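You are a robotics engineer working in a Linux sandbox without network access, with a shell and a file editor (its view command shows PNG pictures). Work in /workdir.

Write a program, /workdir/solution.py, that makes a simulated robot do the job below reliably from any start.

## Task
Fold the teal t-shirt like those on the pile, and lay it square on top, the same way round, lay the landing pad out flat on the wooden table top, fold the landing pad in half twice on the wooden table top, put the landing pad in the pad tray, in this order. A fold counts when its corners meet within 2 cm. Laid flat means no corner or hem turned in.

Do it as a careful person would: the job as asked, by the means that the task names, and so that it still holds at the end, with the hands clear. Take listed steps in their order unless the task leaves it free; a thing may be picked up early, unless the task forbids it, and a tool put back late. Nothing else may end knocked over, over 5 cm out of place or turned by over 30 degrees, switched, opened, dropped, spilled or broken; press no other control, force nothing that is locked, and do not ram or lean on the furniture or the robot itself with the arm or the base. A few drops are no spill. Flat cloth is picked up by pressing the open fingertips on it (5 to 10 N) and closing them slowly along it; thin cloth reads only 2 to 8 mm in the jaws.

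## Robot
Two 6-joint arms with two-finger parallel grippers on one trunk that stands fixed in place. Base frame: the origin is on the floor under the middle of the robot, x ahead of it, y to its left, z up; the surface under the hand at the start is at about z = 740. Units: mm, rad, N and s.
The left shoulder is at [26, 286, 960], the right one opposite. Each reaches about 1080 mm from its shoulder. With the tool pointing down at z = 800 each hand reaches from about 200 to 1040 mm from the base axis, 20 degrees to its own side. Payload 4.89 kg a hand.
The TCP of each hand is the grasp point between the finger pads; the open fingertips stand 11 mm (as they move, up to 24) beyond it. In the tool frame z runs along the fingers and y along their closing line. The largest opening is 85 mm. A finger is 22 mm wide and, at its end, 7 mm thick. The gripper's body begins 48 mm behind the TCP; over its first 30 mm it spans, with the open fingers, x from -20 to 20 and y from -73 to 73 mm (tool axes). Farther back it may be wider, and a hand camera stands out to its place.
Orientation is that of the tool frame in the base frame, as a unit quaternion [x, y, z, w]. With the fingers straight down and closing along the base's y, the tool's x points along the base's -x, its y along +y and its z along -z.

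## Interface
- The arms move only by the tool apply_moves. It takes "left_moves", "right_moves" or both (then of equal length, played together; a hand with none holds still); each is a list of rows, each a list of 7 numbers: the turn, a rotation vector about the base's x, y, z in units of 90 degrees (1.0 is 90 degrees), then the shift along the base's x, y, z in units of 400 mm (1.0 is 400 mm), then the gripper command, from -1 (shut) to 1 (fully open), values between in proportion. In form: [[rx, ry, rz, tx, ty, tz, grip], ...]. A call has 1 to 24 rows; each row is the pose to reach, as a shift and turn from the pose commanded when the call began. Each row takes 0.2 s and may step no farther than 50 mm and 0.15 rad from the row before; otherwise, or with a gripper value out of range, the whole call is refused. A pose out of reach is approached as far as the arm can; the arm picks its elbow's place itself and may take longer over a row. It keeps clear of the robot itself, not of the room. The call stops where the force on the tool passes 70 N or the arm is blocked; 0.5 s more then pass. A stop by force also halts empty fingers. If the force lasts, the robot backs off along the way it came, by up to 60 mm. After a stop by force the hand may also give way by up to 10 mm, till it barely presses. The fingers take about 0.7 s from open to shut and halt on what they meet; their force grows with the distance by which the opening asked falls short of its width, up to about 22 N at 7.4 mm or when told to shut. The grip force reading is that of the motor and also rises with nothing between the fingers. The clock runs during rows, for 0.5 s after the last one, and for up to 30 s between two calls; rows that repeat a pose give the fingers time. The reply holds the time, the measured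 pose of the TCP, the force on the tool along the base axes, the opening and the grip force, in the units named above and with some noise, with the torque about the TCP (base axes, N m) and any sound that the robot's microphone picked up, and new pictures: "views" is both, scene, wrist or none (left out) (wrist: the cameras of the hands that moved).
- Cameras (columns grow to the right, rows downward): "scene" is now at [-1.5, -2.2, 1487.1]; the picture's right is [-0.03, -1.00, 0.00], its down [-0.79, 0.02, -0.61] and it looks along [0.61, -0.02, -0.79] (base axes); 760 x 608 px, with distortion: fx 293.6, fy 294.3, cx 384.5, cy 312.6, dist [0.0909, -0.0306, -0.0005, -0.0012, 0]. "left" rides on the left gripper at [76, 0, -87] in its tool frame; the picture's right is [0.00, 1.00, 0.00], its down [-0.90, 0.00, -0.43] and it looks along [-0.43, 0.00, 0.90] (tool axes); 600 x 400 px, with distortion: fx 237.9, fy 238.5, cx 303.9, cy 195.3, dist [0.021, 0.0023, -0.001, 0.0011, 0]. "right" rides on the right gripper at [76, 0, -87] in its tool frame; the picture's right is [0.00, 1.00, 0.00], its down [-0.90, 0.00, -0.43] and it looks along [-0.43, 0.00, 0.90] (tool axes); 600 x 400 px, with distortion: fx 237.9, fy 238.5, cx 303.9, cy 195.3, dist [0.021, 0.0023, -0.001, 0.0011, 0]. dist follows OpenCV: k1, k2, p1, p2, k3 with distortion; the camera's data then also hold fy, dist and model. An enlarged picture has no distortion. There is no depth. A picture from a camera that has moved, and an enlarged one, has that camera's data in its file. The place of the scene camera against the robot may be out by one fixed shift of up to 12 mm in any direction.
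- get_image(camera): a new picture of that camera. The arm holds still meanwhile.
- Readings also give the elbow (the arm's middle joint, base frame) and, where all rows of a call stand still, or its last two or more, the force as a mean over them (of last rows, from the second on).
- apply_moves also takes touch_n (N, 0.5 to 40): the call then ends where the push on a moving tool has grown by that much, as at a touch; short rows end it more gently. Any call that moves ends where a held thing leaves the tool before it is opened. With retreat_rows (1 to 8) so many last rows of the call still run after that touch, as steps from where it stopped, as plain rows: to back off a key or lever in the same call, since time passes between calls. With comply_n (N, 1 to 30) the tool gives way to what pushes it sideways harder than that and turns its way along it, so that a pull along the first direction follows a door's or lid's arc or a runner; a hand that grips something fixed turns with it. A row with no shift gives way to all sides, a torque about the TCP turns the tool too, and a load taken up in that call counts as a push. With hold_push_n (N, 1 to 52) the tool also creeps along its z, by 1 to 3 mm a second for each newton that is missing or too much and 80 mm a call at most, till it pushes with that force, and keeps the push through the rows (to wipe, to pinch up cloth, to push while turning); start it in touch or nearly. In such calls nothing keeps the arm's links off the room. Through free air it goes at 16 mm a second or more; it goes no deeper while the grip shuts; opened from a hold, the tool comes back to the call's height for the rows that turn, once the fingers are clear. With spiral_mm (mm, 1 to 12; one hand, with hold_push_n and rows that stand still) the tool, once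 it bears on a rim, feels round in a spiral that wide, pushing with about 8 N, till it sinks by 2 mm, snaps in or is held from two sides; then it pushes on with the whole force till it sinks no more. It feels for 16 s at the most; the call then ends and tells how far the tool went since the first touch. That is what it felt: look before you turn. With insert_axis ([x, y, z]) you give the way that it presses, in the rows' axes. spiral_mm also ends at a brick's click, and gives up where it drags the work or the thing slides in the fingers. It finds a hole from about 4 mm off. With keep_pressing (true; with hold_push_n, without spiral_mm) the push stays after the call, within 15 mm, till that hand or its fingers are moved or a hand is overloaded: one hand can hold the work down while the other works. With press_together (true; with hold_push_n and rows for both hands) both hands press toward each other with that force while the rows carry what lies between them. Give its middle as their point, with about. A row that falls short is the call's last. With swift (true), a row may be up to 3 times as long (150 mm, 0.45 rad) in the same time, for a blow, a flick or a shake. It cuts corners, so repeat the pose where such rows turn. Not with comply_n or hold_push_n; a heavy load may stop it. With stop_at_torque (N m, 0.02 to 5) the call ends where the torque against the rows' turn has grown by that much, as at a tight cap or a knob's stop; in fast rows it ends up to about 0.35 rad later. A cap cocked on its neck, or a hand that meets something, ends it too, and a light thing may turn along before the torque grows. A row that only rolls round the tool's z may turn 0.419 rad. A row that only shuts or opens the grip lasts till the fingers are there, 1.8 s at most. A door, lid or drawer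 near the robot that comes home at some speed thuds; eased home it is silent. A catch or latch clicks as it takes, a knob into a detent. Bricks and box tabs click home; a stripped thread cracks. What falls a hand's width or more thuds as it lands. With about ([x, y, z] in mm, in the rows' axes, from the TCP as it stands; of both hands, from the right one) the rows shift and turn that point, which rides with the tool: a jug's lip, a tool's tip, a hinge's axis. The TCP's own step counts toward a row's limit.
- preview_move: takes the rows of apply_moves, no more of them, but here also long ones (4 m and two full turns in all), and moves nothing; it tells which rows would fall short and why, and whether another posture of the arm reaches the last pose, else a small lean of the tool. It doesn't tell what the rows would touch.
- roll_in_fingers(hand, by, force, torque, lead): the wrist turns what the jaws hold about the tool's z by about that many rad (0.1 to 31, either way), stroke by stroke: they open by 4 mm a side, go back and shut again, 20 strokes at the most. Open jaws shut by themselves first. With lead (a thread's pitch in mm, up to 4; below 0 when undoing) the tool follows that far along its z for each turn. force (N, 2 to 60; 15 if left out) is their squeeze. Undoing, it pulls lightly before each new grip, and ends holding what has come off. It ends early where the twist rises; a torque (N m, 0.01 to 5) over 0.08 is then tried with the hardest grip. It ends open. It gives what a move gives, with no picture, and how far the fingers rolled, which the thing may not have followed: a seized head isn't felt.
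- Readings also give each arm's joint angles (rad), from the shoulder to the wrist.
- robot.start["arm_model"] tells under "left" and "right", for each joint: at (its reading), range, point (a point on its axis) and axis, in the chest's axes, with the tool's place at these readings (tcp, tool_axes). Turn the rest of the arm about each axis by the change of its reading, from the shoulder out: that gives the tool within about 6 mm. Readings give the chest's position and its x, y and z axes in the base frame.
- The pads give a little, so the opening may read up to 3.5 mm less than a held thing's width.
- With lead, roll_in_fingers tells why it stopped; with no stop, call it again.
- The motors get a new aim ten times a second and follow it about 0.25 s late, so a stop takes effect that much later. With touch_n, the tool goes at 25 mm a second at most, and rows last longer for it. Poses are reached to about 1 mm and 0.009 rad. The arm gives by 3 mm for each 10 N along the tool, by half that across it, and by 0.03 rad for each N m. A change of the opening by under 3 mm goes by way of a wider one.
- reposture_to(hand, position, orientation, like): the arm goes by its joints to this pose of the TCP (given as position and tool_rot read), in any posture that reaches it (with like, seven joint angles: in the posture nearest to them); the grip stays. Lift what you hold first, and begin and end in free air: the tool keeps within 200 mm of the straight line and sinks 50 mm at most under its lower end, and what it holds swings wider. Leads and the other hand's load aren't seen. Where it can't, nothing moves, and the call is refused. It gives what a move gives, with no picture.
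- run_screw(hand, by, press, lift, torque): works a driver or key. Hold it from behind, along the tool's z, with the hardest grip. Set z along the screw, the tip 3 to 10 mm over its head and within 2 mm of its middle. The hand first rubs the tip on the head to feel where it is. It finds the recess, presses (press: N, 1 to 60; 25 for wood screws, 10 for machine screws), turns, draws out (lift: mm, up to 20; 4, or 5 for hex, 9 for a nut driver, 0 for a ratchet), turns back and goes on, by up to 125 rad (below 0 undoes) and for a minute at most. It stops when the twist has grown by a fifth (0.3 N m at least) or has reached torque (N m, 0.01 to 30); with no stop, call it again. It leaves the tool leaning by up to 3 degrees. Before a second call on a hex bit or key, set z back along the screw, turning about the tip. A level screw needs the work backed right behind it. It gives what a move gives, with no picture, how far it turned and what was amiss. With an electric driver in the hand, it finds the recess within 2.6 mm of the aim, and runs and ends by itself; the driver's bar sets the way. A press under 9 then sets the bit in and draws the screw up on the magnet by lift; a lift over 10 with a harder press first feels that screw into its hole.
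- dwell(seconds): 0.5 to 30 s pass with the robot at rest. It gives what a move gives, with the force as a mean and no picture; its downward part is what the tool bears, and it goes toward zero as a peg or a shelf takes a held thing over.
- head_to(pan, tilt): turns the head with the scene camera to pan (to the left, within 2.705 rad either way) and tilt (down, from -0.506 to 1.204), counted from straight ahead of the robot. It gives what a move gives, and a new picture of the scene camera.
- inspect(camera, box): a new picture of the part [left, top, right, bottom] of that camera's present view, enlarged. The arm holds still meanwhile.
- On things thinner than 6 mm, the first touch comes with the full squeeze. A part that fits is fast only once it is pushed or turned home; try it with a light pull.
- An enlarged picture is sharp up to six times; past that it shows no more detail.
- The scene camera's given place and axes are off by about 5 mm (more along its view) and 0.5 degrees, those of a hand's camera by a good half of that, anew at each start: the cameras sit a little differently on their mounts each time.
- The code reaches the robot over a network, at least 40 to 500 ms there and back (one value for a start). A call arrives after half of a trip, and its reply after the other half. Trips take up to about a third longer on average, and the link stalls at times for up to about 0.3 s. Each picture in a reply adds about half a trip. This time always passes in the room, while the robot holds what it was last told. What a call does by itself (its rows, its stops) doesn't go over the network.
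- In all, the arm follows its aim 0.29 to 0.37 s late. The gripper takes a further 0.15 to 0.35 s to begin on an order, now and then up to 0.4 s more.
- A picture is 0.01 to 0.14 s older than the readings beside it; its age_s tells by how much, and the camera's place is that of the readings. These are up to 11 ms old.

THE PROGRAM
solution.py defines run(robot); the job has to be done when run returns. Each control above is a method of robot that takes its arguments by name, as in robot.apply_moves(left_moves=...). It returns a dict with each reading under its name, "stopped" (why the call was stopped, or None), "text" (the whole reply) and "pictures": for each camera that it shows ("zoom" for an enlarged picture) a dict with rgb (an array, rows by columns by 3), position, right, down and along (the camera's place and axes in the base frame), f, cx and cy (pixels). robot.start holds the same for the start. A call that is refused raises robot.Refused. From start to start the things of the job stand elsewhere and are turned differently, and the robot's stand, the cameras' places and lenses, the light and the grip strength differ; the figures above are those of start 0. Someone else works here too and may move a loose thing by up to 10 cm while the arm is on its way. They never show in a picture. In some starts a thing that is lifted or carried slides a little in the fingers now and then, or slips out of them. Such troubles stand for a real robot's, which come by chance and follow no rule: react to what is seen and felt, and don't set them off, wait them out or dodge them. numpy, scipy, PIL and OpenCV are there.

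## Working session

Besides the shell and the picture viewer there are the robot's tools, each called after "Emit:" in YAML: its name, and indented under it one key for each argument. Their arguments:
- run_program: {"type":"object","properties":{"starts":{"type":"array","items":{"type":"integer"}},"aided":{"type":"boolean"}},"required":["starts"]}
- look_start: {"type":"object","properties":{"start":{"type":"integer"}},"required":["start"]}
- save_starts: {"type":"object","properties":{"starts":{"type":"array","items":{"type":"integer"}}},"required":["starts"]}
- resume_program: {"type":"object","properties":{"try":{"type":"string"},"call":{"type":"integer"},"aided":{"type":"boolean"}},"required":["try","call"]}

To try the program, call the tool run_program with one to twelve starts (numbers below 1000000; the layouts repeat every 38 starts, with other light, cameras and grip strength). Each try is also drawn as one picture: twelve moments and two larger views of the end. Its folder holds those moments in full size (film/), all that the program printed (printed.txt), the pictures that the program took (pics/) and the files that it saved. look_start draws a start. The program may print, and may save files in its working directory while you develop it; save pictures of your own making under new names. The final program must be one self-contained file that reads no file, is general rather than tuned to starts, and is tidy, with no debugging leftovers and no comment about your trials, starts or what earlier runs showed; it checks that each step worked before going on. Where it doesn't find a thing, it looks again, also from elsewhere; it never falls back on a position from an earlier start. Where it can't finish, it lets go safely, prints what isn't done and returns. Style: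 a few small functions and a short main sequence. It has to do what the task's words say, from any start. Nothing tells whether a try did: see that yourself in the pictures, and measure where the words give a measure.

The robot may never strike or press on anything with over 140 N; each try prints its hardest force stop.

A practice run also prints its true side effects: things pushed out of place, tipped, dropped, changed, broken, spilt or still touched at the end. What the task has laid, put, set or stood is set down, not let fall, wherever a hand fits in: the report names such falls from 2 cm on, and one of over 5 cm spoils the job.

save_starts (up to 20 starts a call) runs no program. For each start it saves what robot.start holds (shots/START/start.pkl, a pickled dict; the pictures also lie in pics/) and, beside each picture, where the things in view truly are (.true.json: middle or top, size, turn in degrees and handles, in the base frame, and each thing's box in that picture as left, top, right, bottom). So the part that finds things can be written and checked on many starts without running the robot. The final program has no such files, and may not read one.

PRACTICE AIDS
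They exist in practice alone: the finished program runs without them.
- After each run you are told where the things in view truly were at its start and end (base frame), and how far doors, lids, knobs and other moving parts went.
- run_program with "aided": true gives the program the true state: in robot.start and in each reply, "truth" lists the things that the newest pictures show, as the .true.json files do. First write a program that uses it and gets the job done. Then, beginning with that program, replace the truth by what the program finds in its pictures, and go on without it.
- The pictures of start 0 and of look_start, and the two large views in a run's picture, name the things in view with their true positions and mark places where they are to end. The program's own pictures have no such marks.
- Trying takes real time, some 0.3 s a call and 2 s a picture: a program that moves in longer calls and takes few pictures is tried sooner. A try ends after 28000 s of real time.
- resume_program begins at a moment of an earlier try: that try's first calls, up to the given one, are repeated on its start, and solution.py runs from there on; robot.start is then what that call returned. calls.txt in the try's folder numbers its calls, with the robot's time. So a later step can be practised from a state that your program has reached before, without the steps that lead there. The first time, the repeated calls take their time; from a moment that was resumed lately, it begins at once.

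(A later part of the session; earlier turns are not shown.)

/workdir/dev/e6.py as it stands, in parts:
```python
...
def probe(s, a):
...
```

View /workdir/my/a.png

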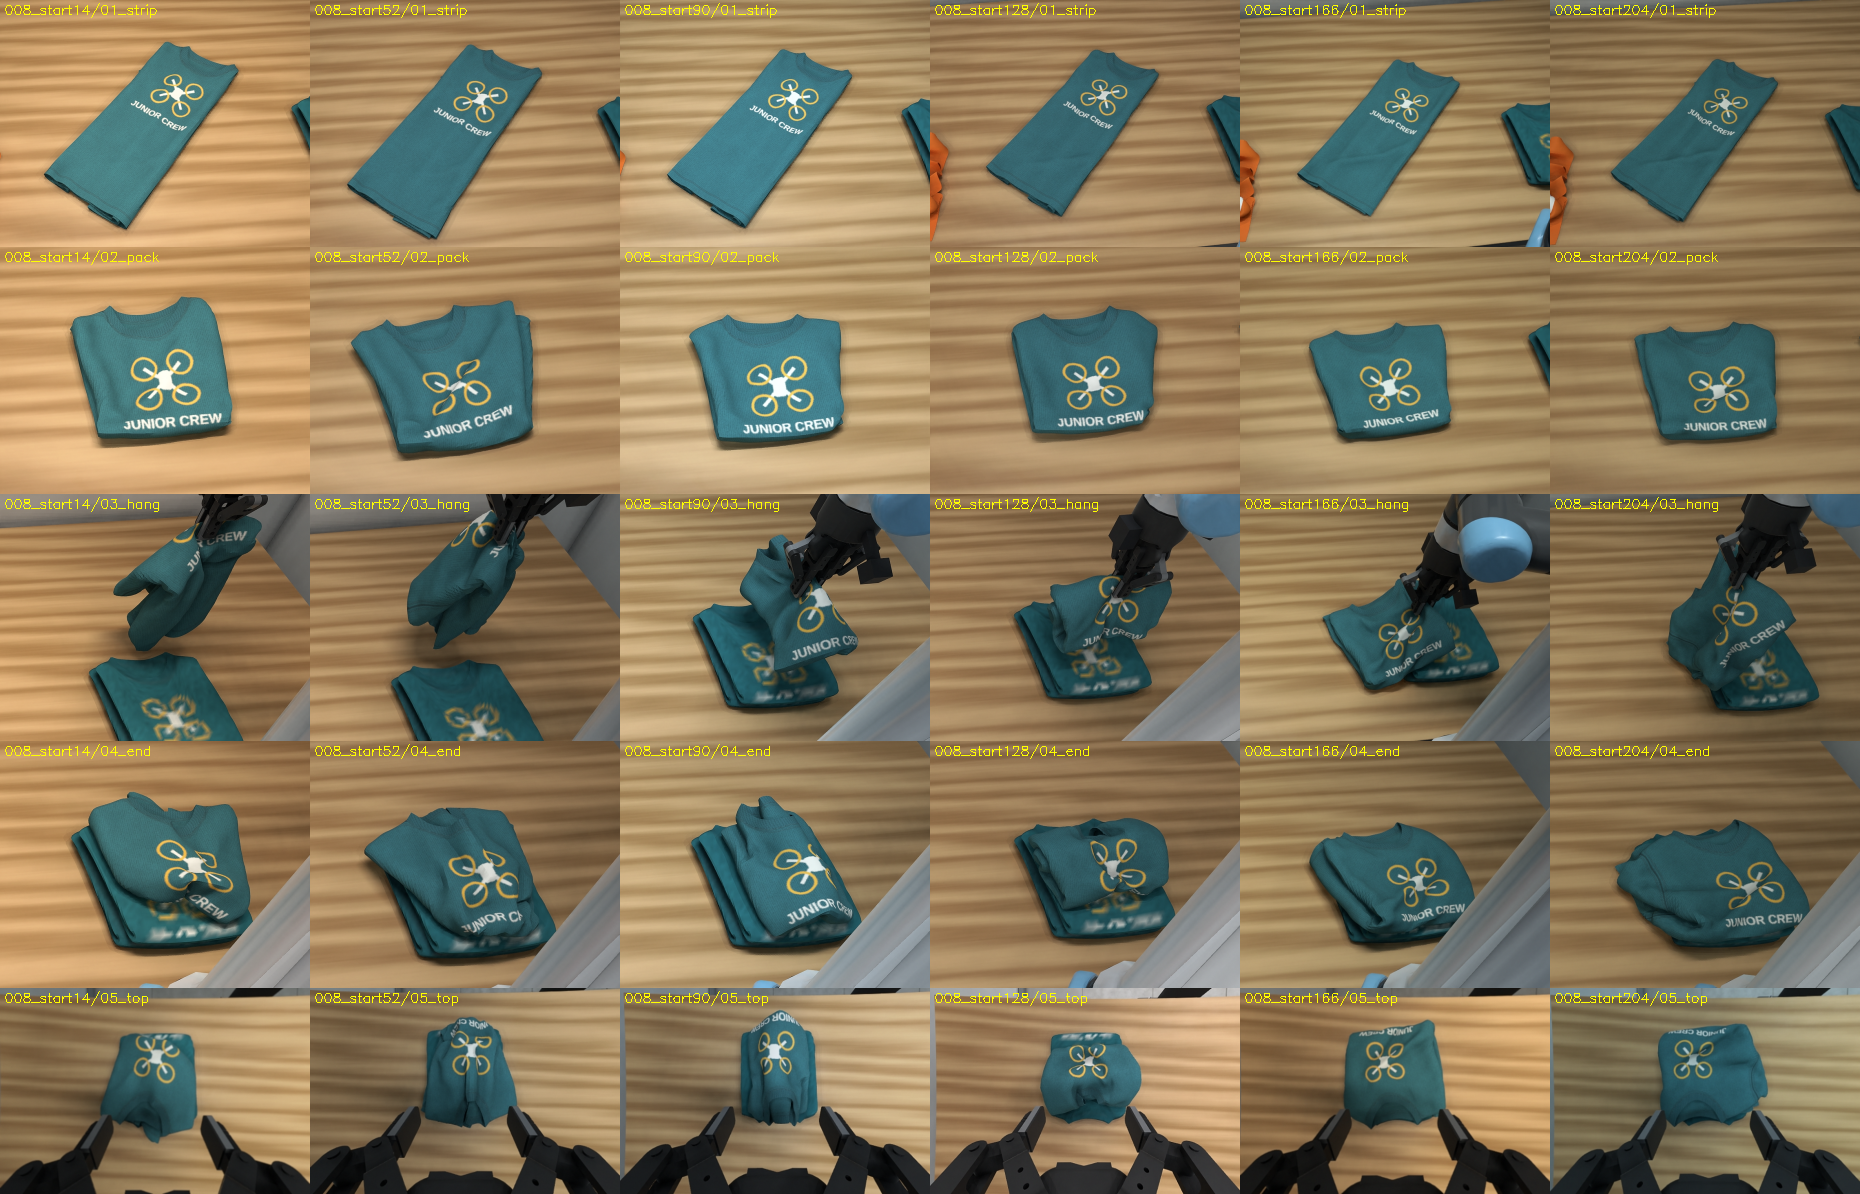

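View /workdir/my/b.png

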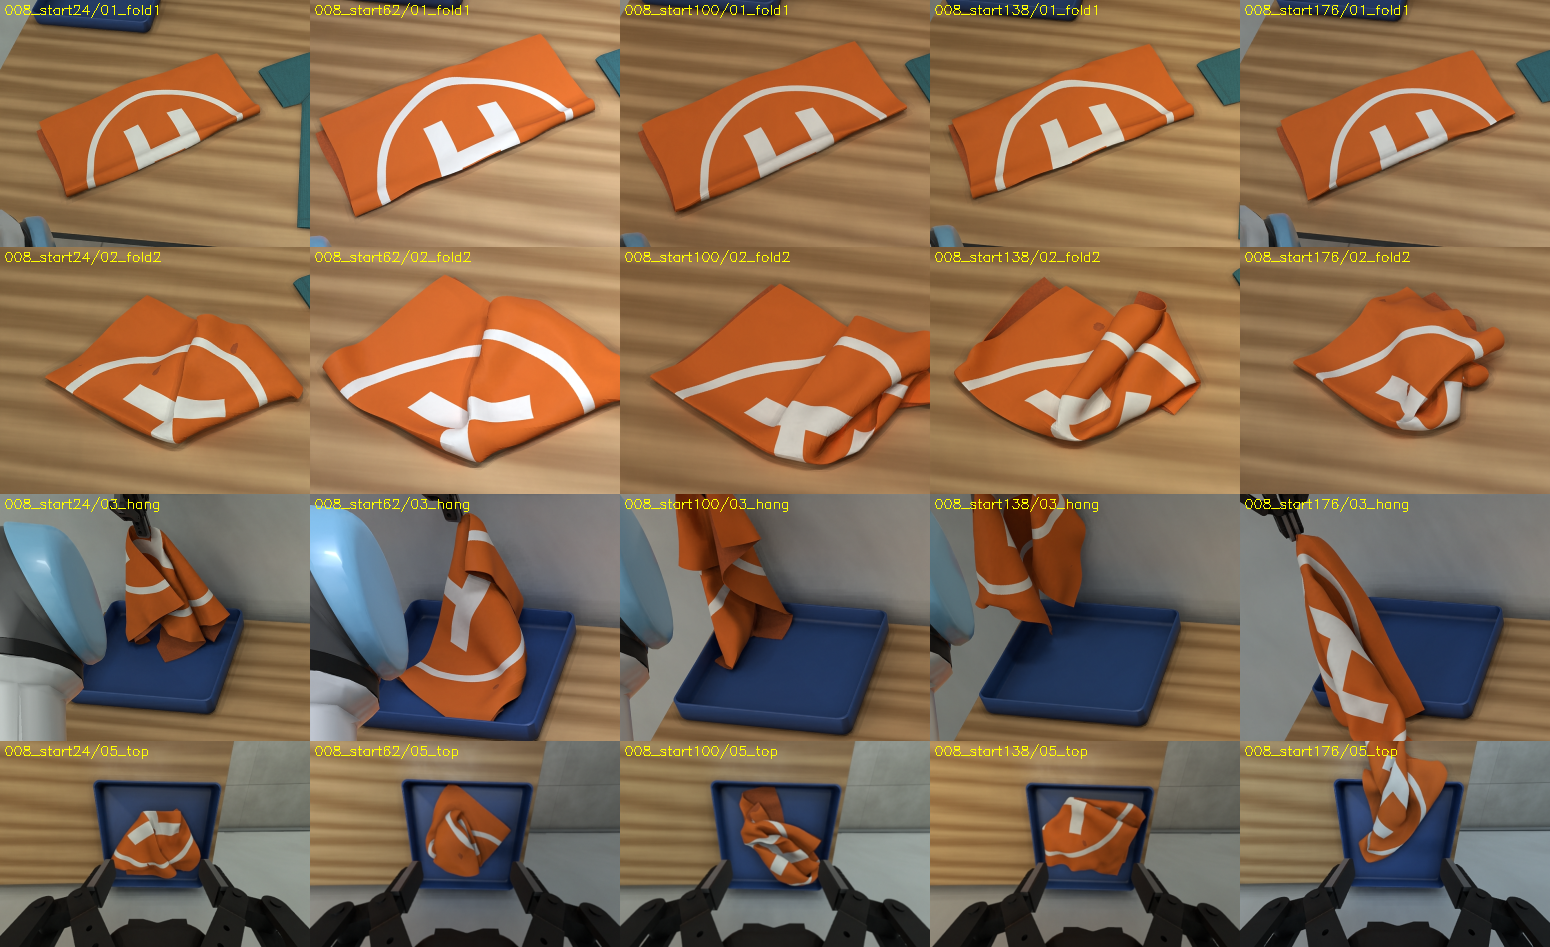

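```bash
cd /workdir && ls && cat src/10_arms.py
```

```text
dev
my
pics
runs
shots
solution.py
src
start0
tools
import cv2
import numpy as np
from scipy import ndimage
from scipy.optimize import least_squares
from scipy.spatial import cKDTree
from scipy.spatial.transform import Rotation as Rot

HANDS = ("left", "right")
SIDE = {"left": 1, "right": -1}
TABLE = 740.0
TIP = 24.0                  # shut fingertips beyond the TCP
REACH = 803.0               # usable stretch from shoulder to wrist
UP = np.array([0.0, 0.0, 1.0])


class Failed(Exception):
    """A step did not work out."""


def unit(angle):
    return np.array([np.cos(angle), np.sin(angle)])


def heading(v):
    return float(np.arctan2(v[1], v[0]))


def wrap(angle, period=2 * np.pi):
    return (angle + period / 2) % period - period / 2


# ---------------------------------------------------------------- arms

def pose(xy, height, yaw=0.0, lean=(0, 0), opening=0.0):
    """Fingertips at xy and height over the table; the wrist leans toward `lean` (rad)."""
    return np.array([xy[0], xy[1], height, yaw, lean[0], lean[1], opening], float)


def moved(p, by=(0, 0, 0), opening=None):
    return np.r_[p[:3] + by, p[3:6], p[6] if opening is None else opening]


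def rotation(p):
    return Rot.from_rotvec([-p[5], p[4], 0]) * Rot.from_quat([-np.sin(p[3] / 2), np.cos(p[3] / 2), 0, 0])


def tcp(p):
    return p[:3] + TABLE * UP - rotation(p).apply(TIP * UP)


def arm_shape(hand, p):
    """The arm's stretch, its pan angle and balls (x, y, z, radius) that cover its links."""
    tx, ty, tz = rotation(p).as_matrix().T
    base = np.array([60.0, 420.0 * SIDE[hand], 960.0])
    tip = p[:3] + TABLE * UP
    wrist = tip - 266 * tz
    span = max(np.hypot(*(wrist - base)[:2]), 135)
    pan = heading(wrist - base) + SIDE[hand] * np.arcsin(134 / span)
    out, left = np.r_[unit(pan), 0], np.r_[unit(pan + np.pi / 2), 0]
    inward = -SIDE[hand] * left
    link = np.cross(tz, left)
    link /= np.linalg.norm(link)
    knuckle = wrist - 100 * link
    far, high = (knuckle - base) @ out, (knuckle - base)[2]
    stretch = np.hypot(far, high)
    rise = np.arctan2(high, far) + np.arccos(np.clip((stretch ** 2 + 425 ** 2 - 392 ** 2) / (850 * stretch), -1, 1))
    elbow = base + 425 * (np.cos(rise) * out + np.sin(rise) * UP)
    rods = [(base - 120 * UP, base, 70, 3), (base, base + 150 * inward, 62, 3),
            (base + 138 * inward, elbow + 138 * inward, 56, 9), (elbow, elbow + 150 * inward, 62, 3),
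            (elbow, knuckle - 127 * inward, 44, 9), (knuckle - 145 * inward, knuckle, 44, 4),
            (knuckle - 20 * link, wrist, 44, 4), (wrist - 20 * tz, tip - 110 * tz, 44, 5),
            (tip - 90 * tz - 42 * ty, tip - 90 * tz + 42 * ty, 26, 3),
            (tip - 115 * tz + 50 * tx, tip - 115 * tz + 80 * tx, 25, 2), (tip - 50 * tz, tip - 12 * tz, 18, 2)]
    balls = [np.c_[np.linspace(a, b, n), np.full(n, r)] for a, b, r, n in rods]
    return stretch, pan, np.vstack(balls)


def reaching(hand, p):
    """The pose, leaned toward the shoulder as far as it takes to reach it."""
    home = np.array([60, 420 * SIDE[hand]]) - p[:2]
    p = p.copy()
    for _ in range(40):
        if arm_shape(hand, p)[0] <= REACH:
            break
        p[4:6] += 0.03 * home / np.linalg.norm(home)
    return p


def arm_gap(poses):
    a, b = (arm_shape(h, poses[h])[2] for h in HANDS)
    return (np.linalg.norm(a[:, None, :3] - b[None, :, :3], axis=2) - a[:, None, 3] - b[None, :, 3]).min()


class Arms:
    """Moves the hands through poses, each step given as {hand: pose}."""

    def __init__(self, robot):
        self.robot, self.state = robot, robot.start
        self.grip = {h: self.opening(h) if self.opening(h) > 18 else 0.0 for h in HANDS}

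    def opening(self, hand):
        return self.state[hand + "_opening"]

    def at(self, hand):
        rot = Rot.from_quat(self.state[hand + "_tool_rot"])
        back = -rot.apply(UP)
        lean = back[:2] / np.sinc(np.arccos(min(back[2], 1.0)) / np.pi)
        ahead = (Rot.from_rotvec([lean[1], -lean[0], 0]) * rot).apply([-1, 0, 0])
        tip = np.array(self.state[hand + "_position"]) - TIP * back
        pan = -SIDE[hand] * self.state[hand + "_joint angles"][0]
        return pose(tip, tip[2] - TABLE, pan + wrap(heading(ahead) - pan), lean, self.grip[hand])

    def play(self, rows, **options):
        moves = {}
        for h in rows[0]:
            now = self.at(h)
            moves[h + "_moves"] = [np.r_[(rotation(r[h]) * rotation(now).inv()).as_rotvec() / (np.pi / 2),
                                         (tcp(r[h]) - tcp(now)) / 400,
                                         np.clip(r[h][6] / 42.5 - 1, -1, 1)].tolist() for r in rows]
        self.state = self.robot.apply_moves(**moves, **options)
        self.grip.update({h: p[6] for h, p in rows[-1].items()})

    def go(self, *steps, pace=42):
        """Runs through the steps at `pace` mm a row; tells whether the hands got there."""
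        now = {h: self.at(h) for h in HANDS if any(h in s for s in steps)}
        rows = []
        for step in steps:
            goal = {**now, **{h: reaching(h, p) for h, p in step.items()}}
            change = [goal[h] - now[h] for h in now]
            n = int(max(max(np.linalg.norm(d[:3]) / pace, np.linalg.norm(d[3:6]) / 0.11) for d in change)) + 1
            rows += [{h: now[h] + (goal[h] - now[h]) * (i + 1) / n for h in now} for i in range(n)]
            now = goal
        for i in range(0, len(rows), 24):
            part = rows[i:i + 24]
            self.play(part)
            miss = [self.at(h) - p for h, p in part[-1].items()]
            if self.state["stopped"] or any(np.linalg.norm(d[:3]) > 5 or np.linalg.norm(d[3:6]) > 0.03 for d in miss):
                return False
        return True
```

```bash
cd /workdir && cat dev/dbg.py dev/x.py dev/e6.py tools/vis.py tools/mont.py; ls runs; nproc; free -g
```

```text
import pickle, time, sys, os, re
T0 = time.time()
STD = ("time_s", "left_", "right_", "chest", "head", "left joints", "right joints", "stops so far")
np.set_printoptions(suppress=True, precision=2, linewidth=200)


class Spy:
    """wraps the robot: logs calls and truth"""
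    def __init__(s, robot):
        s.r = robot; s.start = robot.start; s.Refused = robot.Refused; s.truth = {}; s.n = 0; s.calls = 0; s.last = robot.start
        sys.stdout = open("log.txt", "w", buffering=1)
        m = re.search(r"start(\d+)", os.getcwd()); s.k = int(m.group(1)) if m else 0
        s.cam = robot.start.get("pictures", {}).get("scene")
        s.note(robot.start)

    def note(s, r):
        t = r.get("truth") or []
        for o in t if isinstance(t, list) else t.get("things", []):
            if o["name"].startswith("folded") and o["centre"][2] < 760: continue
            s.truth.setdefault(o["name"], {}).update(o)
            old = s.truth.get("_" + o["name"])
            if "corners" in o and (old is None or np.abs(np.array(old) - o["own_corners"]).max() > 2):
                s.truth["_" + o["name"]] = o["own_corners"]
                print("    TRUE", o["name"][:4], str([o["own_corners"], o.get("neck"), o["top_z"], o["lies_open"]]).replace(".0,", ",").replace(".0]", "]").replace(" ", ""))

    def __getattr__(s, name):
        def call(**kw):
            r = getattr(s.r, name)(**kw)
            s.calls += 1
            if name == "apply_moves":
                s.last = r
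                for l in r["text"].split("\n"):
                    if not l.startswith(STD): print("   ! call", s.calls, l[:200])
                if "hold_push_n" in kw: s.say("   hold")
            if "scene" in r.get("pictures", {}): s.cam = r["pictures"]["scene"]
            s.note(r)
            return r
        return call

    def say(s, tag=""):
        L = s.last
        print(tag, "#%d t=%.0f w=%.0f" % (s.calls, L["time_s"], time.time() - T0), *["%s %s F%s o%.1f g%.0f" % (h[0], np.round(L[h + "_position"]).astype(int), np.round(L[h + "_wrist_force"]).astype(int), L[h + "_opening"], L[h + "_grip_force"]) for h in HANDS])

    def pic(s, cam, name=None, box=None):
        r = s.inspect(camera=cam, box=box) if box else s.get_image(camera=cam)
        p = r["pictures"]["zoom" if box else cam]
        s.n += 1
        name = "%02d_%s" % (s.n, name or cam)
        pickle.dump({**p, "truth": s.truth}, open(name + ".pkl", "wb"))
        cv2.imwrite(name + ".png", p["rgb"][:, :, ::-1])
        print("  pic", name)
        return p

    def zoom(s, name, at, w=260, z=0):
        c = s.cam or s.get_image(camera="scene")["pictures"]["scene"]
        d = np.r_[at[:2], 740 + z] - c["position"]
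        u = c["cx"] + c["f"] * (d @ c["right"]) / (d @ c["along"]); v = c["cy"] + c["f"] * (d @ c["down"]) / (d @ c["along"])
        u = np.clip(u, w / 2, 760 - w / 2); v = np.clip(v, w * .4, 608 - w * .4)
        return s.pic("scene", name, [int(u - w / 2), int(v - w * .4), int(u + w / 2), int(v + w * .4)])

A = lambda *v: np.array(v, float)
def short(o): return 13.0 * (o / 85.0) ** 2.3

def pinch(a, at, push=9, tries=3):
    todo = dict(at)
    for k in range(tries):
        a.go({h: moved(p, (0, 0, 25 if k else 60)) for h, p in todo.items()})
        a.go({h: moved(p, (0, 0, -short(p[6]))) for h, p in todo.items()}, pace=25)
        now = {h: a.at(h) for h in todo}
        shut = {h: moved(p, opening=0) for h, p in now.items()}
        a.play([now, now, shut, shut], hold_push_n=push)
        todo = {h: at[h] for h in todo if a.opening(h) < 0.8}
        if not todo: return

def letgo(a, hands, o=20, back=40, press=0):
    now = {h: a.at(h) for h in hands}
    op = {h: moved(p, opening=o) for h, p in now.items()}
    if press:
        a.play([now, now] + [{h: moved(p, opening=g) for h, p in now.items()} for g in np.linspace(20, o, 5)], hold_push_n=press)
        op = {h: a.at(h) for h in hands}
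    else:
        a.go(op)
    out = {h: moved(p, -rotation(p).apply(back * UP)) for h, p in op.items()}
    a.go(out, pace=15); a.go({h: moved(p, 90 * UP) for h, p in out.items()})

def park(a):
    a.go({"left": pose((560, 560), 300), "right": pose((560, -660), 300)})

def shirt(s, a, T, var):
    pinch(a, {"left": pose(T + (-314, 97), 4, 0, opening=48), "right": pose(T + (86, 97), 4, 0, opening=48)})
    c0 = T + (-105, 0)
    def two(c, th, v, z, t=0):
        U, V = unit(th), unit(th + np.pi / 2)
        return {"left": pose(c - 208 * U + v * V, z, th, t * V), "right": pose(c + 190 * U + v * V, z, th, t * V)}
    c, th = T + (-70, -50), -0.7
    a.go(two(c0, 0, 60, 150), two(c0, 0, 50, 350), two(c, th, 100, 350), pace=35)
    a.go(two(c, th, -85, 175), pace=25)
    a.go(two(c, th, 82, 14, .6), pace=20)
    letgo(a, HANDS); park(a); s.zoom("strip", c, 220)
    def two(c, th, u, z, t=0, o=0):
        U, V = unit(th), unit(th + np.pi / 2)
        return {h: pose(c + u * U + SIDE[h] * 76 * V, z, th - SIDE[h] * np.pi / 2, -t * U, o) for h in HANDS}
    pinch(a, two(c, th, -4, 8, o=48))
    c2 = T + (-120, -60)
    a.go(two(c, th, 30, 140), two(c, th, 30, 240), two(c2, 0, 130, 235), pace=30)
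    a.go(two(c2, 0, 125, 205), two(c2, 0, -95, 25, .6), pace=25)
    letgo(a, HANDS, 30); park(a); s.zoom("pack", c2, 160)
    pile = A(*s.truth["folded teal t-shirt"]["centre"][:2])
    R = lambda *x, **k: {"right": pose(*x, **k)}
    q = np.pi / 2
    if var in (0, 1):
        yaw, o, u = ((q, 56, -72), (0, 85, -85))[var]
        pinch(a, R(c2 + (u, 0), 14, yaw, opening=o))
        a.go(R(c2 + (0, 0), 140, yaw), R(c2 + (60, 0), 270, yaw), R(pile + (115, 0), 270, yaw), pace=25); s.zoom("hang", pile + (100, 0), 200, 130)
        a.go(R(pile + (110, 0), 235, yaw), R(pile + (u - 12 * (var == 0), 0), 62, yaw, (-.6 * (var == 0), 0)), pace=25)
        letgo(a, ["right"], (40, 85)[var], press=2 * var)
    elif var in (2, 3):
        yaw = (0, q)[var - 2]
        pinch(a, R(c2, 14, yaw, opening=85))
        a.go(R(c2, 170, yaw), R(pile, 170, yaw), pace=25); s.zoom("hang", pile, 200, 100)
        a.go(R(pile, 62, yaw), pace=15)
        letgo(a, ["right"], 85, press=3)
    else:
        pinch(a, R(c2 + (0, -60), 14, 0, opening=56))
        if var == 4:
            a.go(R(c2 + (0, -70), 100), R(pile + (0, 60), 100), pace=20); s.zoom("hang", pile + (0, 100), 200, 60)
            a.go(R(pile + (0, -50), 90, 0, (0, -.4)), R(pile + (0, -70), 62, 0, (0, -.5)), pace=20)
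        else:
            a.go(R(c2, 120), R(c2 + (0, 20), 230), R(pile + (0, 95), 230), pace=25); s.zoom("hang", pile + (0, 100), 200, 130)
            a.go(R(pile + (0, 90), 195), R(pile + (0, -70), 62, 0, (0, -.5)), pace=20)
        letgo(a, ["right"], 40)
    park(a); s.zoom("end", pile, 170, 50)
    a.go(R(pile + (45, 0), 190, 0, (.44, 0), 85)); s.pic("right", "top")


def pad(s, a, T, var):
    C = lambda: np.array(s.truth["landing pad"]["own_corners"])[:, :2]
    c = C(); m = c.mean(0); th = heading(c[3] - c[2]) - np.pi / 2
    def two(c, th, w, u, z, t=0, o=0):
        U, V = unit(th), unit(th + np.pi / 2)
        return {h: pose(c + u * U + SIDE[h] * w * V, z, th - SIDE[h] * np.pi / 2, -t * U, o) for h in HANDS}
    pinch(a, two(m, th, 172, 0, 2, o=48))
    c1, t1 = A(500, 250), 0.6
    a.go(two(m, th, 171, 0, 200), two(c1, t1, 171, 110, 195), pace=30)
    a.go(two(c1, t1, 171, 105, 175), two(c1, t1, 171, -80, 10, .6), pace=20)
    letgo(a, HANDS); park(a); s.zoom("fold1", c1, 200)
    c = C(); e = (c[0] + c[3] - c[1] - c[2]); t1 = heading(e) - np.pi / 2
    c1 = c.mean(0) - 93 * unit(t1); t2 = t1 - np.pi / 2
    pinch(a, two(c1, t2, 76, 0, 4, o=48))
    c2, t3 = A(480, 230), -0.5
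    a.go(two(c1, t2, 76, 0, 200), two(c2, t3, 76, 110, 195), pace=30)
    a.go(two(c2, t3, 76, 105, 175), two(c2, t3, 76, -80, 12, .6), pace=20)
    letgo(a, HANDS); park(a); s.zoom("fold2", c2, 140)
    # the corners are at (+u, +v); fold 2 at -u, fold 1 at -v
    c2 = C().mean(0) - 93 * (unit(t3) + unit(t3 + np.pi / 2))
    ang, r, o, turn = [(np.pi, 62, 50, 1), (-np.pi / 2, 62, 50, 1), (np.pi / 4, 90, 48, 0), (-3 * np.pi / 4, 88, 48, 1), (np.pi / 4, 88, 48, 1)][var]
    d = t3 + ang
    yaw = wrap(d + turn * np.pi / 2, np.pi)
    L = lambda *x, **k: {"left": pose(*x, **k)}
    pinch(a, L(c2 + r * unit(d), 7, yaw, opening=o))
    tr = A(*s.truth["pad tray"]["top"][:2]); ty = np.radians(s.truth["pad tray"]["yaw"])
    d2 = np.pi + wrap(ty + ang - np.pi, np.pi / 2); yaw2 = yaw + wrap(d2 - d)
    if abs(yaw2) > 2.9: d2 -= np.sign(yaw2) * np.pi / 2; yaw2 -= np.sign(yaw2) * np.pi / 2
    n = r + (95 if r < 70 else 134); D = unit(d2)
    a.go(L(c2, n * .6, yaw), L(c2 - 30 * unit(d), n + 50, yaw), L(tr - (n - r - 20) * D, n + 50, yaw2), pace=25); s.zoom("hang", tr, 160, 100)
    a.go(L(tr - (n - r - 20) * D, n - 10, yaw2), L(tr + r * D, 18, yaw2, .4 * D), pace=20)
    letgo(a, ["left"], 30); park(a); s.zoom("end", tr, 130)
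    a.go(L(tr + (-40, 0), 190, 0, (.1, 0), 85)); s.pic("left", "top")


def probe(s, a):
    rng = np.random.default_rng(0); out = []
    a.go({"left": pose((550, 200), 250), "right": pose((550, -250), 250)})
    while len(out) < 250:
        c = rng.uniform((300, -400), (750, 300)); th = rng.uniform(-1.7, 1.7); w = rng.uniform(60, 200); z = rng.uniform(0, 300)
        lean = rng.uniform(-.6, .6) * unit(th)
        P = {h: pose(c + SIDE[h] * w * unit(th + np.pi / 2), z, th - SIDE[h] * np.pi / 2 * rng.choice([1, 1, -1]), lean) for h in HANDS}
        if max(arm_shape(h, P[h])[0] for h in HANDS) > 820: continue
        now = {h: a.at(h) for h in HANDS}
        rows = [{h: now[h] + (P[h] - now[h]) * t for h in HANDS} for t in np.arange(1, 25) / 24]
        mv = {h + "_moves": [np.r_[(rotation(r[h]) * rotation(now[h]).inv()).as_rotvec() / (np.pi / 2), (tcp(r[h]) - tcp(now[h])) / 400, -1].tolist() for r in rows] for h in HANDS}
        try: t = s.preview_move(**mv)["text"]
        except s.Refused as e: t = "REF " + str(e)
        out.append((rows, t))
        if time.time() - T0 > 330: break
    pickle.dump(out, open("probe.pkl", "wb"))


def run(robot):
    s = Spy(robot); a = Arms(s)
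    T = np.array(s.truth["wooden table top"]["top"][:2])
    if s.k == 1: return probe(s, a)
    (shirt if s.k % 38 == 14 else pad)(s, a, T, s.k // 38)
    s.say("end")
import cv2,numpy as np,pickle,sys
def project(c,P):
    d=np.asarray(P,float)-c['position']
    z=d@c['along']; z=np.where(z>1,z,np.nan); x=d@c['right']/z; y=d@c['down']/z
    if c.get('dist') is not None:
        k1,k2,p1,p2,k3=c['dist']; r=x*x+y*y; k=1+r*(k1+r*(k2+r*k3)); k=np.where(r<3,k,np.nan)
        x,y=x*k+2*p1*x*y+p2*(r+2*x*x),y*k+p1*(r+2*y*y)+2*p2*x*y
    return np.nan_to_num(np.stack([c['cx']+c['f']*x,c['cy']+c.get('fy',c['f'])*y],-1),nan=-9)
def ortho(c,x0,x1,y0,y1,z=742,s=1.0,grid=0):
    X,Y=np.meshgrid(np.arange(x1,x0,-s),np.arange(y1,y0,-s),indexing='ij')
    uv=project(c,np.stack([X,Y,np.full_like(X,z)],-1)).astype(np.float32)
    im=cv2.remap(c['rgb'][:,:,::-1].copy(),uv[...,0],uv[...,1],cv2.INTER_LINEAR)
    if grid:
        o=im.copy()
        for x in range(int(np.ceil(x0/grid))*grid,int(x1),grid):
            r=int((x1-x)/s); cv2.line(o,(0,r),(9999,r),(255,255,255),1); cv2.putText(im,str(x),(0,r-2),0,.35,(0,0,0),1);cv2.putText(o,str(x),(0,r-2),0,.35,(0,0,0),1)
        for y in range(int(np.ceil(y0/grid))*grid,int(y1),grid):
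            r=int((y1-y)/s); cv2.line(o,(r,0),(r,9999),(255,255,255),1)
            for q in(im,o): cv2.putText(q,str(y),(r+1,im.shape[0]-3),0,.35,(0,0,0),1)
        im=cv2.addWeighted(im,.75,o,.25,0)
    return im
import sys,cv2,numpy as np
out=sys.argv[1]; cols=int(sys.argv[2]); w=int(sys.argv[3]); fs=sys.argv[4:]
ims=[]
for f in fs:
    im=cv2.imread(f); s=w/im.shape[1]; im=cv2.resize(im,(w,int(im.shape[0]*s)),interpolation=cv2.INTER_AREA if s<1 else cv2.INTER_CUBIC)
    cv2.putText(im,'/'.join(f.split('/')[-2:])[:-4],(4,14),0,.45,(0,255,255),1); ims.append(im)
rows=[]
for k in range(0,len(ims),cols):
    r=ims[k:k+cols]; H=max(i.shape[0] for i in r)
    r=[np.pad(i,((0,H-i.shape[0]),(0,0),(0,0))) for i in r]+[np.zeros((H,w,3),np.uint8)]*(cols-len(r))
    rows.append(np.hstack(r))
cv2.imwrite(out,np.vstack(rows))
003_start0
004_start12
004_start14
004_start5
004_start6
005_start0
005_start10
005_start12
005_start16
005_start17
005_start24
005_start37
005_start4
005_start6
006_start120
006_start44
006_start6
006_start82
007_start14
007_start4
007_start42
007_start52
007_start80
007_start90
008_start1
008_start100
008_start128
008_start138
008_start14
008_start166
008_start176
008_start204
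008_start24
008_start52
008_start62
008_start90
2
               total        used        free      shared  buff/cache   available
Mem:               3           0           3           0           0           3
Swap:              0           0           0
```

```bash
cd /workdir && ls runs/008_start166 runs/008_start24 runs/008_start24/film my; cat runs/008_start24/log.txt | cut -c1-260; cat shots/0/*.true.json | head -c 3000; ls shots/0 pics | head -20
```

```text
my:
a.png
b.png
m0.png
m1.png
m2.png
m3.png
mm.png
starts.txt

runs/008_start166:
01_strip.pkl
01_strip.png
02_pack.pkl
02_pack.png
03_hang.pkl
03_hang.png
04_end.pkl
04_end.png
05_top.pkl
05_top.png
calls.txt
film
film.png
log.txt
pics
printed.txt
solution.py

runs/008_start24:
01_fold1.pkl
01_fold1.png
02_fold2.pkl
02_fold2.png
03_hang.pkl
03_hang.png
04_end.pkl
04_end.png
05_top.pkl
05_top.png
calls.txt
film
film.png
log.txt
pics
printed.txt
solution.py

runs/008_start24/film:
00_0s.png
01_6s.png
02_12s.png
03_29s.png
04_36s.png
05_44s.png
06_51s.png
07_60s.png
08_65s.png
09_81s.png
10_90s.png
11_93s.png
    TRUE teal [[[325,-33,742],[325,-366,742],[671,-452,743],[671,52,743]],[759,-200,742],748,1]
    TRUE land [[[285,436,741],[257,56,730],[630,20,751],[661,400,741]],None,751,1]
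   hold #3 t=12 w=24 l [472 399 766] F[1 0 2] o2.8 g12 r [444  55 766] F[-1  0  8] o2.6 g10
    TRUE land [[[310,436,741],[277,54,741],[607,21,749],[641,401,741]],None,759,0.91]
    TRUE land [[[466,466,766],[701,166,760],[712,162,763],[493,474,764]],None,949,0.11]
   ! call 5 left hand out of reach, approached as far as the arm can: row 10 (row 10: the arm would meet the robot's body; short by 14.0 mm and 0.035 rad)
    TRUE land [[[474,466,741],[690,152,741],[706,154,741],[495,469,741]],None,823,0.43]
  pic 01_fold1
   hold #13 t=44 w=78 l [576 300 766] F[ 2 -2  9] o2.7 g7 r [451 215 766] F[0 2 8] o7.9 g32
    TRUE land [[[479,459,741],[680,153,741],[694,172,741],[515,455,741]],None,781,0.5]
    TRUE land [[[513,213,741],[502,122,741],[637,258,761],[633,256,759]],None,949,0.14]
   ! call 15 left hand out of reach, approached as far as the arm can: row 13 (row 13: the arm would meet the robot's body; short by 5.0 mm and 0.017 rad)
    TRUE land [[[515,214,741],[502,123,741],[621,267,741],[599,281,741]],None,791,0.34]
   ! call 17 left hand out of reach, approached as far as the arm can: row 1 (row 1: the arm would meet the robot's body; short by 8.0 mm and 0.0 rad)
   ! call 17 right hand out of reach, approached as far as the arm can: row 1 (row 1: the arm would meet the other arm; short by 13.0 mm and 0.0 rad)
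   ! call 18 left hand out of reach, approached as far as the arm can: row 1 (row 1: the arm would meet the robot's body; short by 39.0 mm and 0.0 rad)
  pic 02_fold2
   hold #23 t=68 w=127 l [380 213 766] F[0 0 2] o2.1 g42 r [ 560 -659 1064] F[0 1 0] o0.1 g33
    TRUE land [[[509,213,741],[501,121,741],[607,270,741],[596,278,741]],None,786,0.34]
    TRUE land [[[681,329,741],[715,280,741],[707,423,744],[706,414,741]],None,960,0.13]
    TRUE land [[[879,431,745],[991,354,745],[935,501,745],[939,477,745]],None,962,0.14]
  pic 03_hang
    TRUE land [[[872,440,745],[996,351,745],[932,505,745],[940,477,745]],None,803,0.24]
  pic 04_end
  pic 05_top
end #34 t=93 w=175 l [851 439 956] F[0 0 1] o85.2 g0 r [ 560 -662 1064] F[0 0 0] o0.1 g34
pics:

shots/0:
pics
start.pklcat: 'shots/0/*.true.json': No such file or directory
```

View /workdir/start0/pics/000_scene.png

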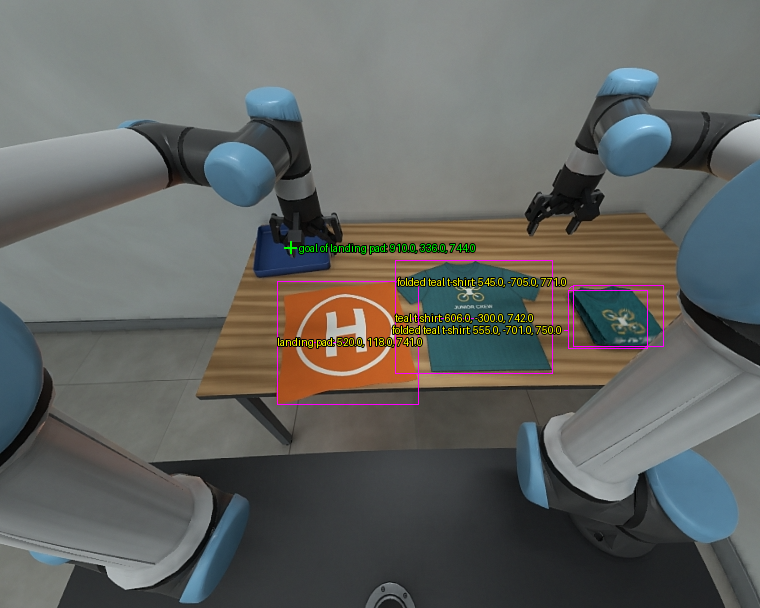

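```bash
cd /workdir && python3 tools/mont.py my/m0.png 4 400 runs/008_start166/0[1-5]*.png runs/008_start100/0[1-3]*.png && ls shots/0/pics && python3 -c "
import json
print(json.dumps(json.load(open('shots/0/pics/000_scene.true.json'))))" 2>&1 | head -c 3500; cat runs/008_start166/printed.txt | head -30
```

```text
000_left.json
000_left.png
000_left.true.json
000_right.json
000_right.png
000_right.true.json
000_scene.json
000_scene.png
000_scene.true.json
{"time_s": 0.0, "things": [{"name": "teal t-shirt", "centre": [606.0, -300.0, 742.0], "corners": [[375.0, -133.0, 742.0], [375.0, -467.0, 742.0], [721.0, -552.0, 743.0], [721.0, -48.0, 743.0]], "top_z": 748.0, "own_corners": [[375.0, -133.0, 742.0], [375.0, -467.0, 742.0], [721.0, -552.0, 743.0], [721.0, -48.0, 743.0]], "lies_open": 1.0, "neck": [809.0, -300.0, 742.0], "box": [395, 260, 552, 373]}, {"name": "landing pad", "centre": [520.0, 118.0, 741.0], "corners": [[302.0, 285.0, 731.0], [355.0, -93.0, 741.0], [729.0, -45.0, 744.0], [675.0, 334.0, 741.0]], "top_z": 748.0, "own_corners": [[302.0, 285.0, 731.0], [355.0, -93.0, 741.0], [729.0, -45.0, 744.0], [675.0, 334.0, 741.0]], "lies_open": 1.0, "box": [277, 281, 418, 404]}, {"name": "wooden table top", "top": [705.0, -300.0, 740.0], "size": [1580.0, 730.0], "yaw": -90.0}, {"name": "pad tray", "top": [910.0, 336.0, 744.0], "size": [257.0, 257.0], "yaw": -171.0}, {"name": "folded teal t-shirt", "centre": [545.0, -705.0, 771.0], "size": [189.0, 229.0, 21.0], "yaw": -89.0, "tilt": 0, "foot_top_z": [761.0, 782.0], "box": [573, 285, 663, 346]}, {"name": "folded teal t-shirt", "centre": [555.0, -701.0, 750.0], "size": [189.0, 229.0, 21.0], "yaw": -91.0, "tilt": 0, "foot_top_z": [738.0, 762.0], "box": [568, 290, 647, 348]}]}
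```

View /workdir/my/m0.png

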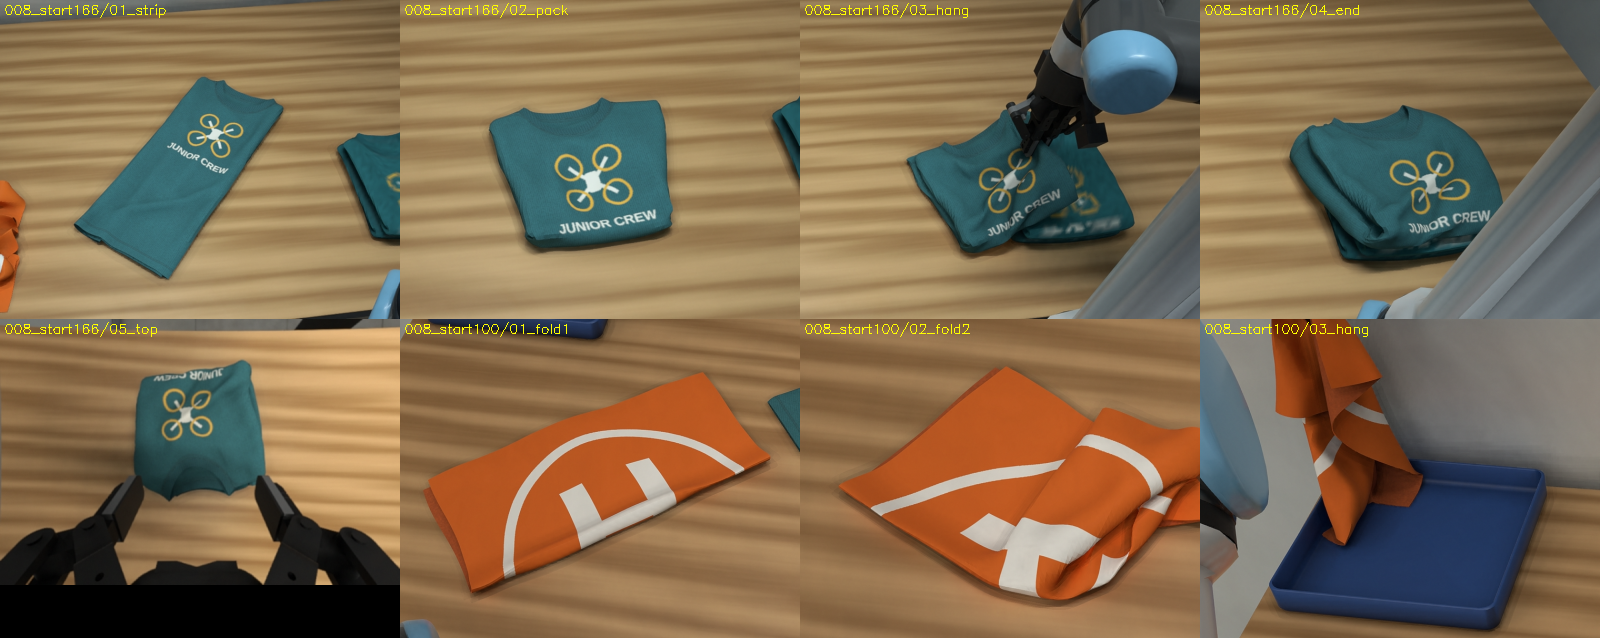

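```bash
cd /workdir && python3 -c "
import pickle,re,collections
o=pickle.load(open('runs/008_start1/probe.pkl','rb'))
print(len(o))
for r,t in o[:8]: print(t[:900]); print('--')
"
```

```text
250
every row is in reach
--
every row is in reach
--
every row is in reach
--
every row is in reach
--
every row is in reach
--
every row is in reach
--
every row is in reach
--
every row is in reach
--
```

```bash
cd /workdir && cat > tools/probe.py <<'E'
import pickle,re,collections,sys
exec(open('src/10_arms.py').read())
np.set_printoptions(suppress=True,precision=2,linewidth=200)
o=pickle.load(open('runs/008_start1/probe.pkl','rb'))
print(collections.Counter(t=='every row is in reach' for r,t in o))
n=0
for r,t in o:
    if t!='every row is in reach':
        n+=1
        if n<8: print(t[:700]);print('--')
E
python3 tools/probe.py
```

```text
Counter({True: 187, False: 63})
left hand would fall short: row 23, 24 (row 23: the arm would meet the other arm; short by 10.0 mm and 0.0 rad; another posture of the arm reaches the last pose)
right hand would fall short: row 24 (row 24: the arm would meet the other arm; short by 4.0 mm and 0.07 rad; another posture of the arm reaches the last pose)
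--
left hand would fall short: row 24 (row 24: the arm would meet the other arm; short by 14.0 mm and 0.035 rad; no clear posture reaches the last pose from here; it does with the tool turned by [-0.244, 0.122, 0.0] rad about the base axes)
--
right hand would fall short: row 20, 21, 22, 23, 24 (row 20: joint 6 at its end (1 is at the shoulder); short by 4.0 mm and 0.035 rad; another posture of the arm reaches the last pose)
--
left hand would fall short: row 23, 24 (row 23: joint 6 at its end (1 is at the shoulder); short by 11.0 mm and 0.105 rad; another posture of the arm reaches the last pose)
--
right hand would fall short: row 21, 22, 23, 24 (row 21: joint 6 at its end (1 is at the shoulder); short by 16.0 mm and 0.087 rad; another posture of the arm reaches the last pose)
--
left hand would fall short: row 24 (row 24: joint 6 at its end (1 is at the shoulder); short by 7.0 mm and 0.122 rad; no clear posture reaches the last pose from here; it does with the tool turned by [0.262, -0.035, 0.0] rad about the base axes)
--
right hand would fall short: row 23, 24 (row 23: joint 6 at its end (1 is at the shoulder); short by 10.0 mm and 0.087 rad; another posture of the arm reaches the last pose)
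--
```

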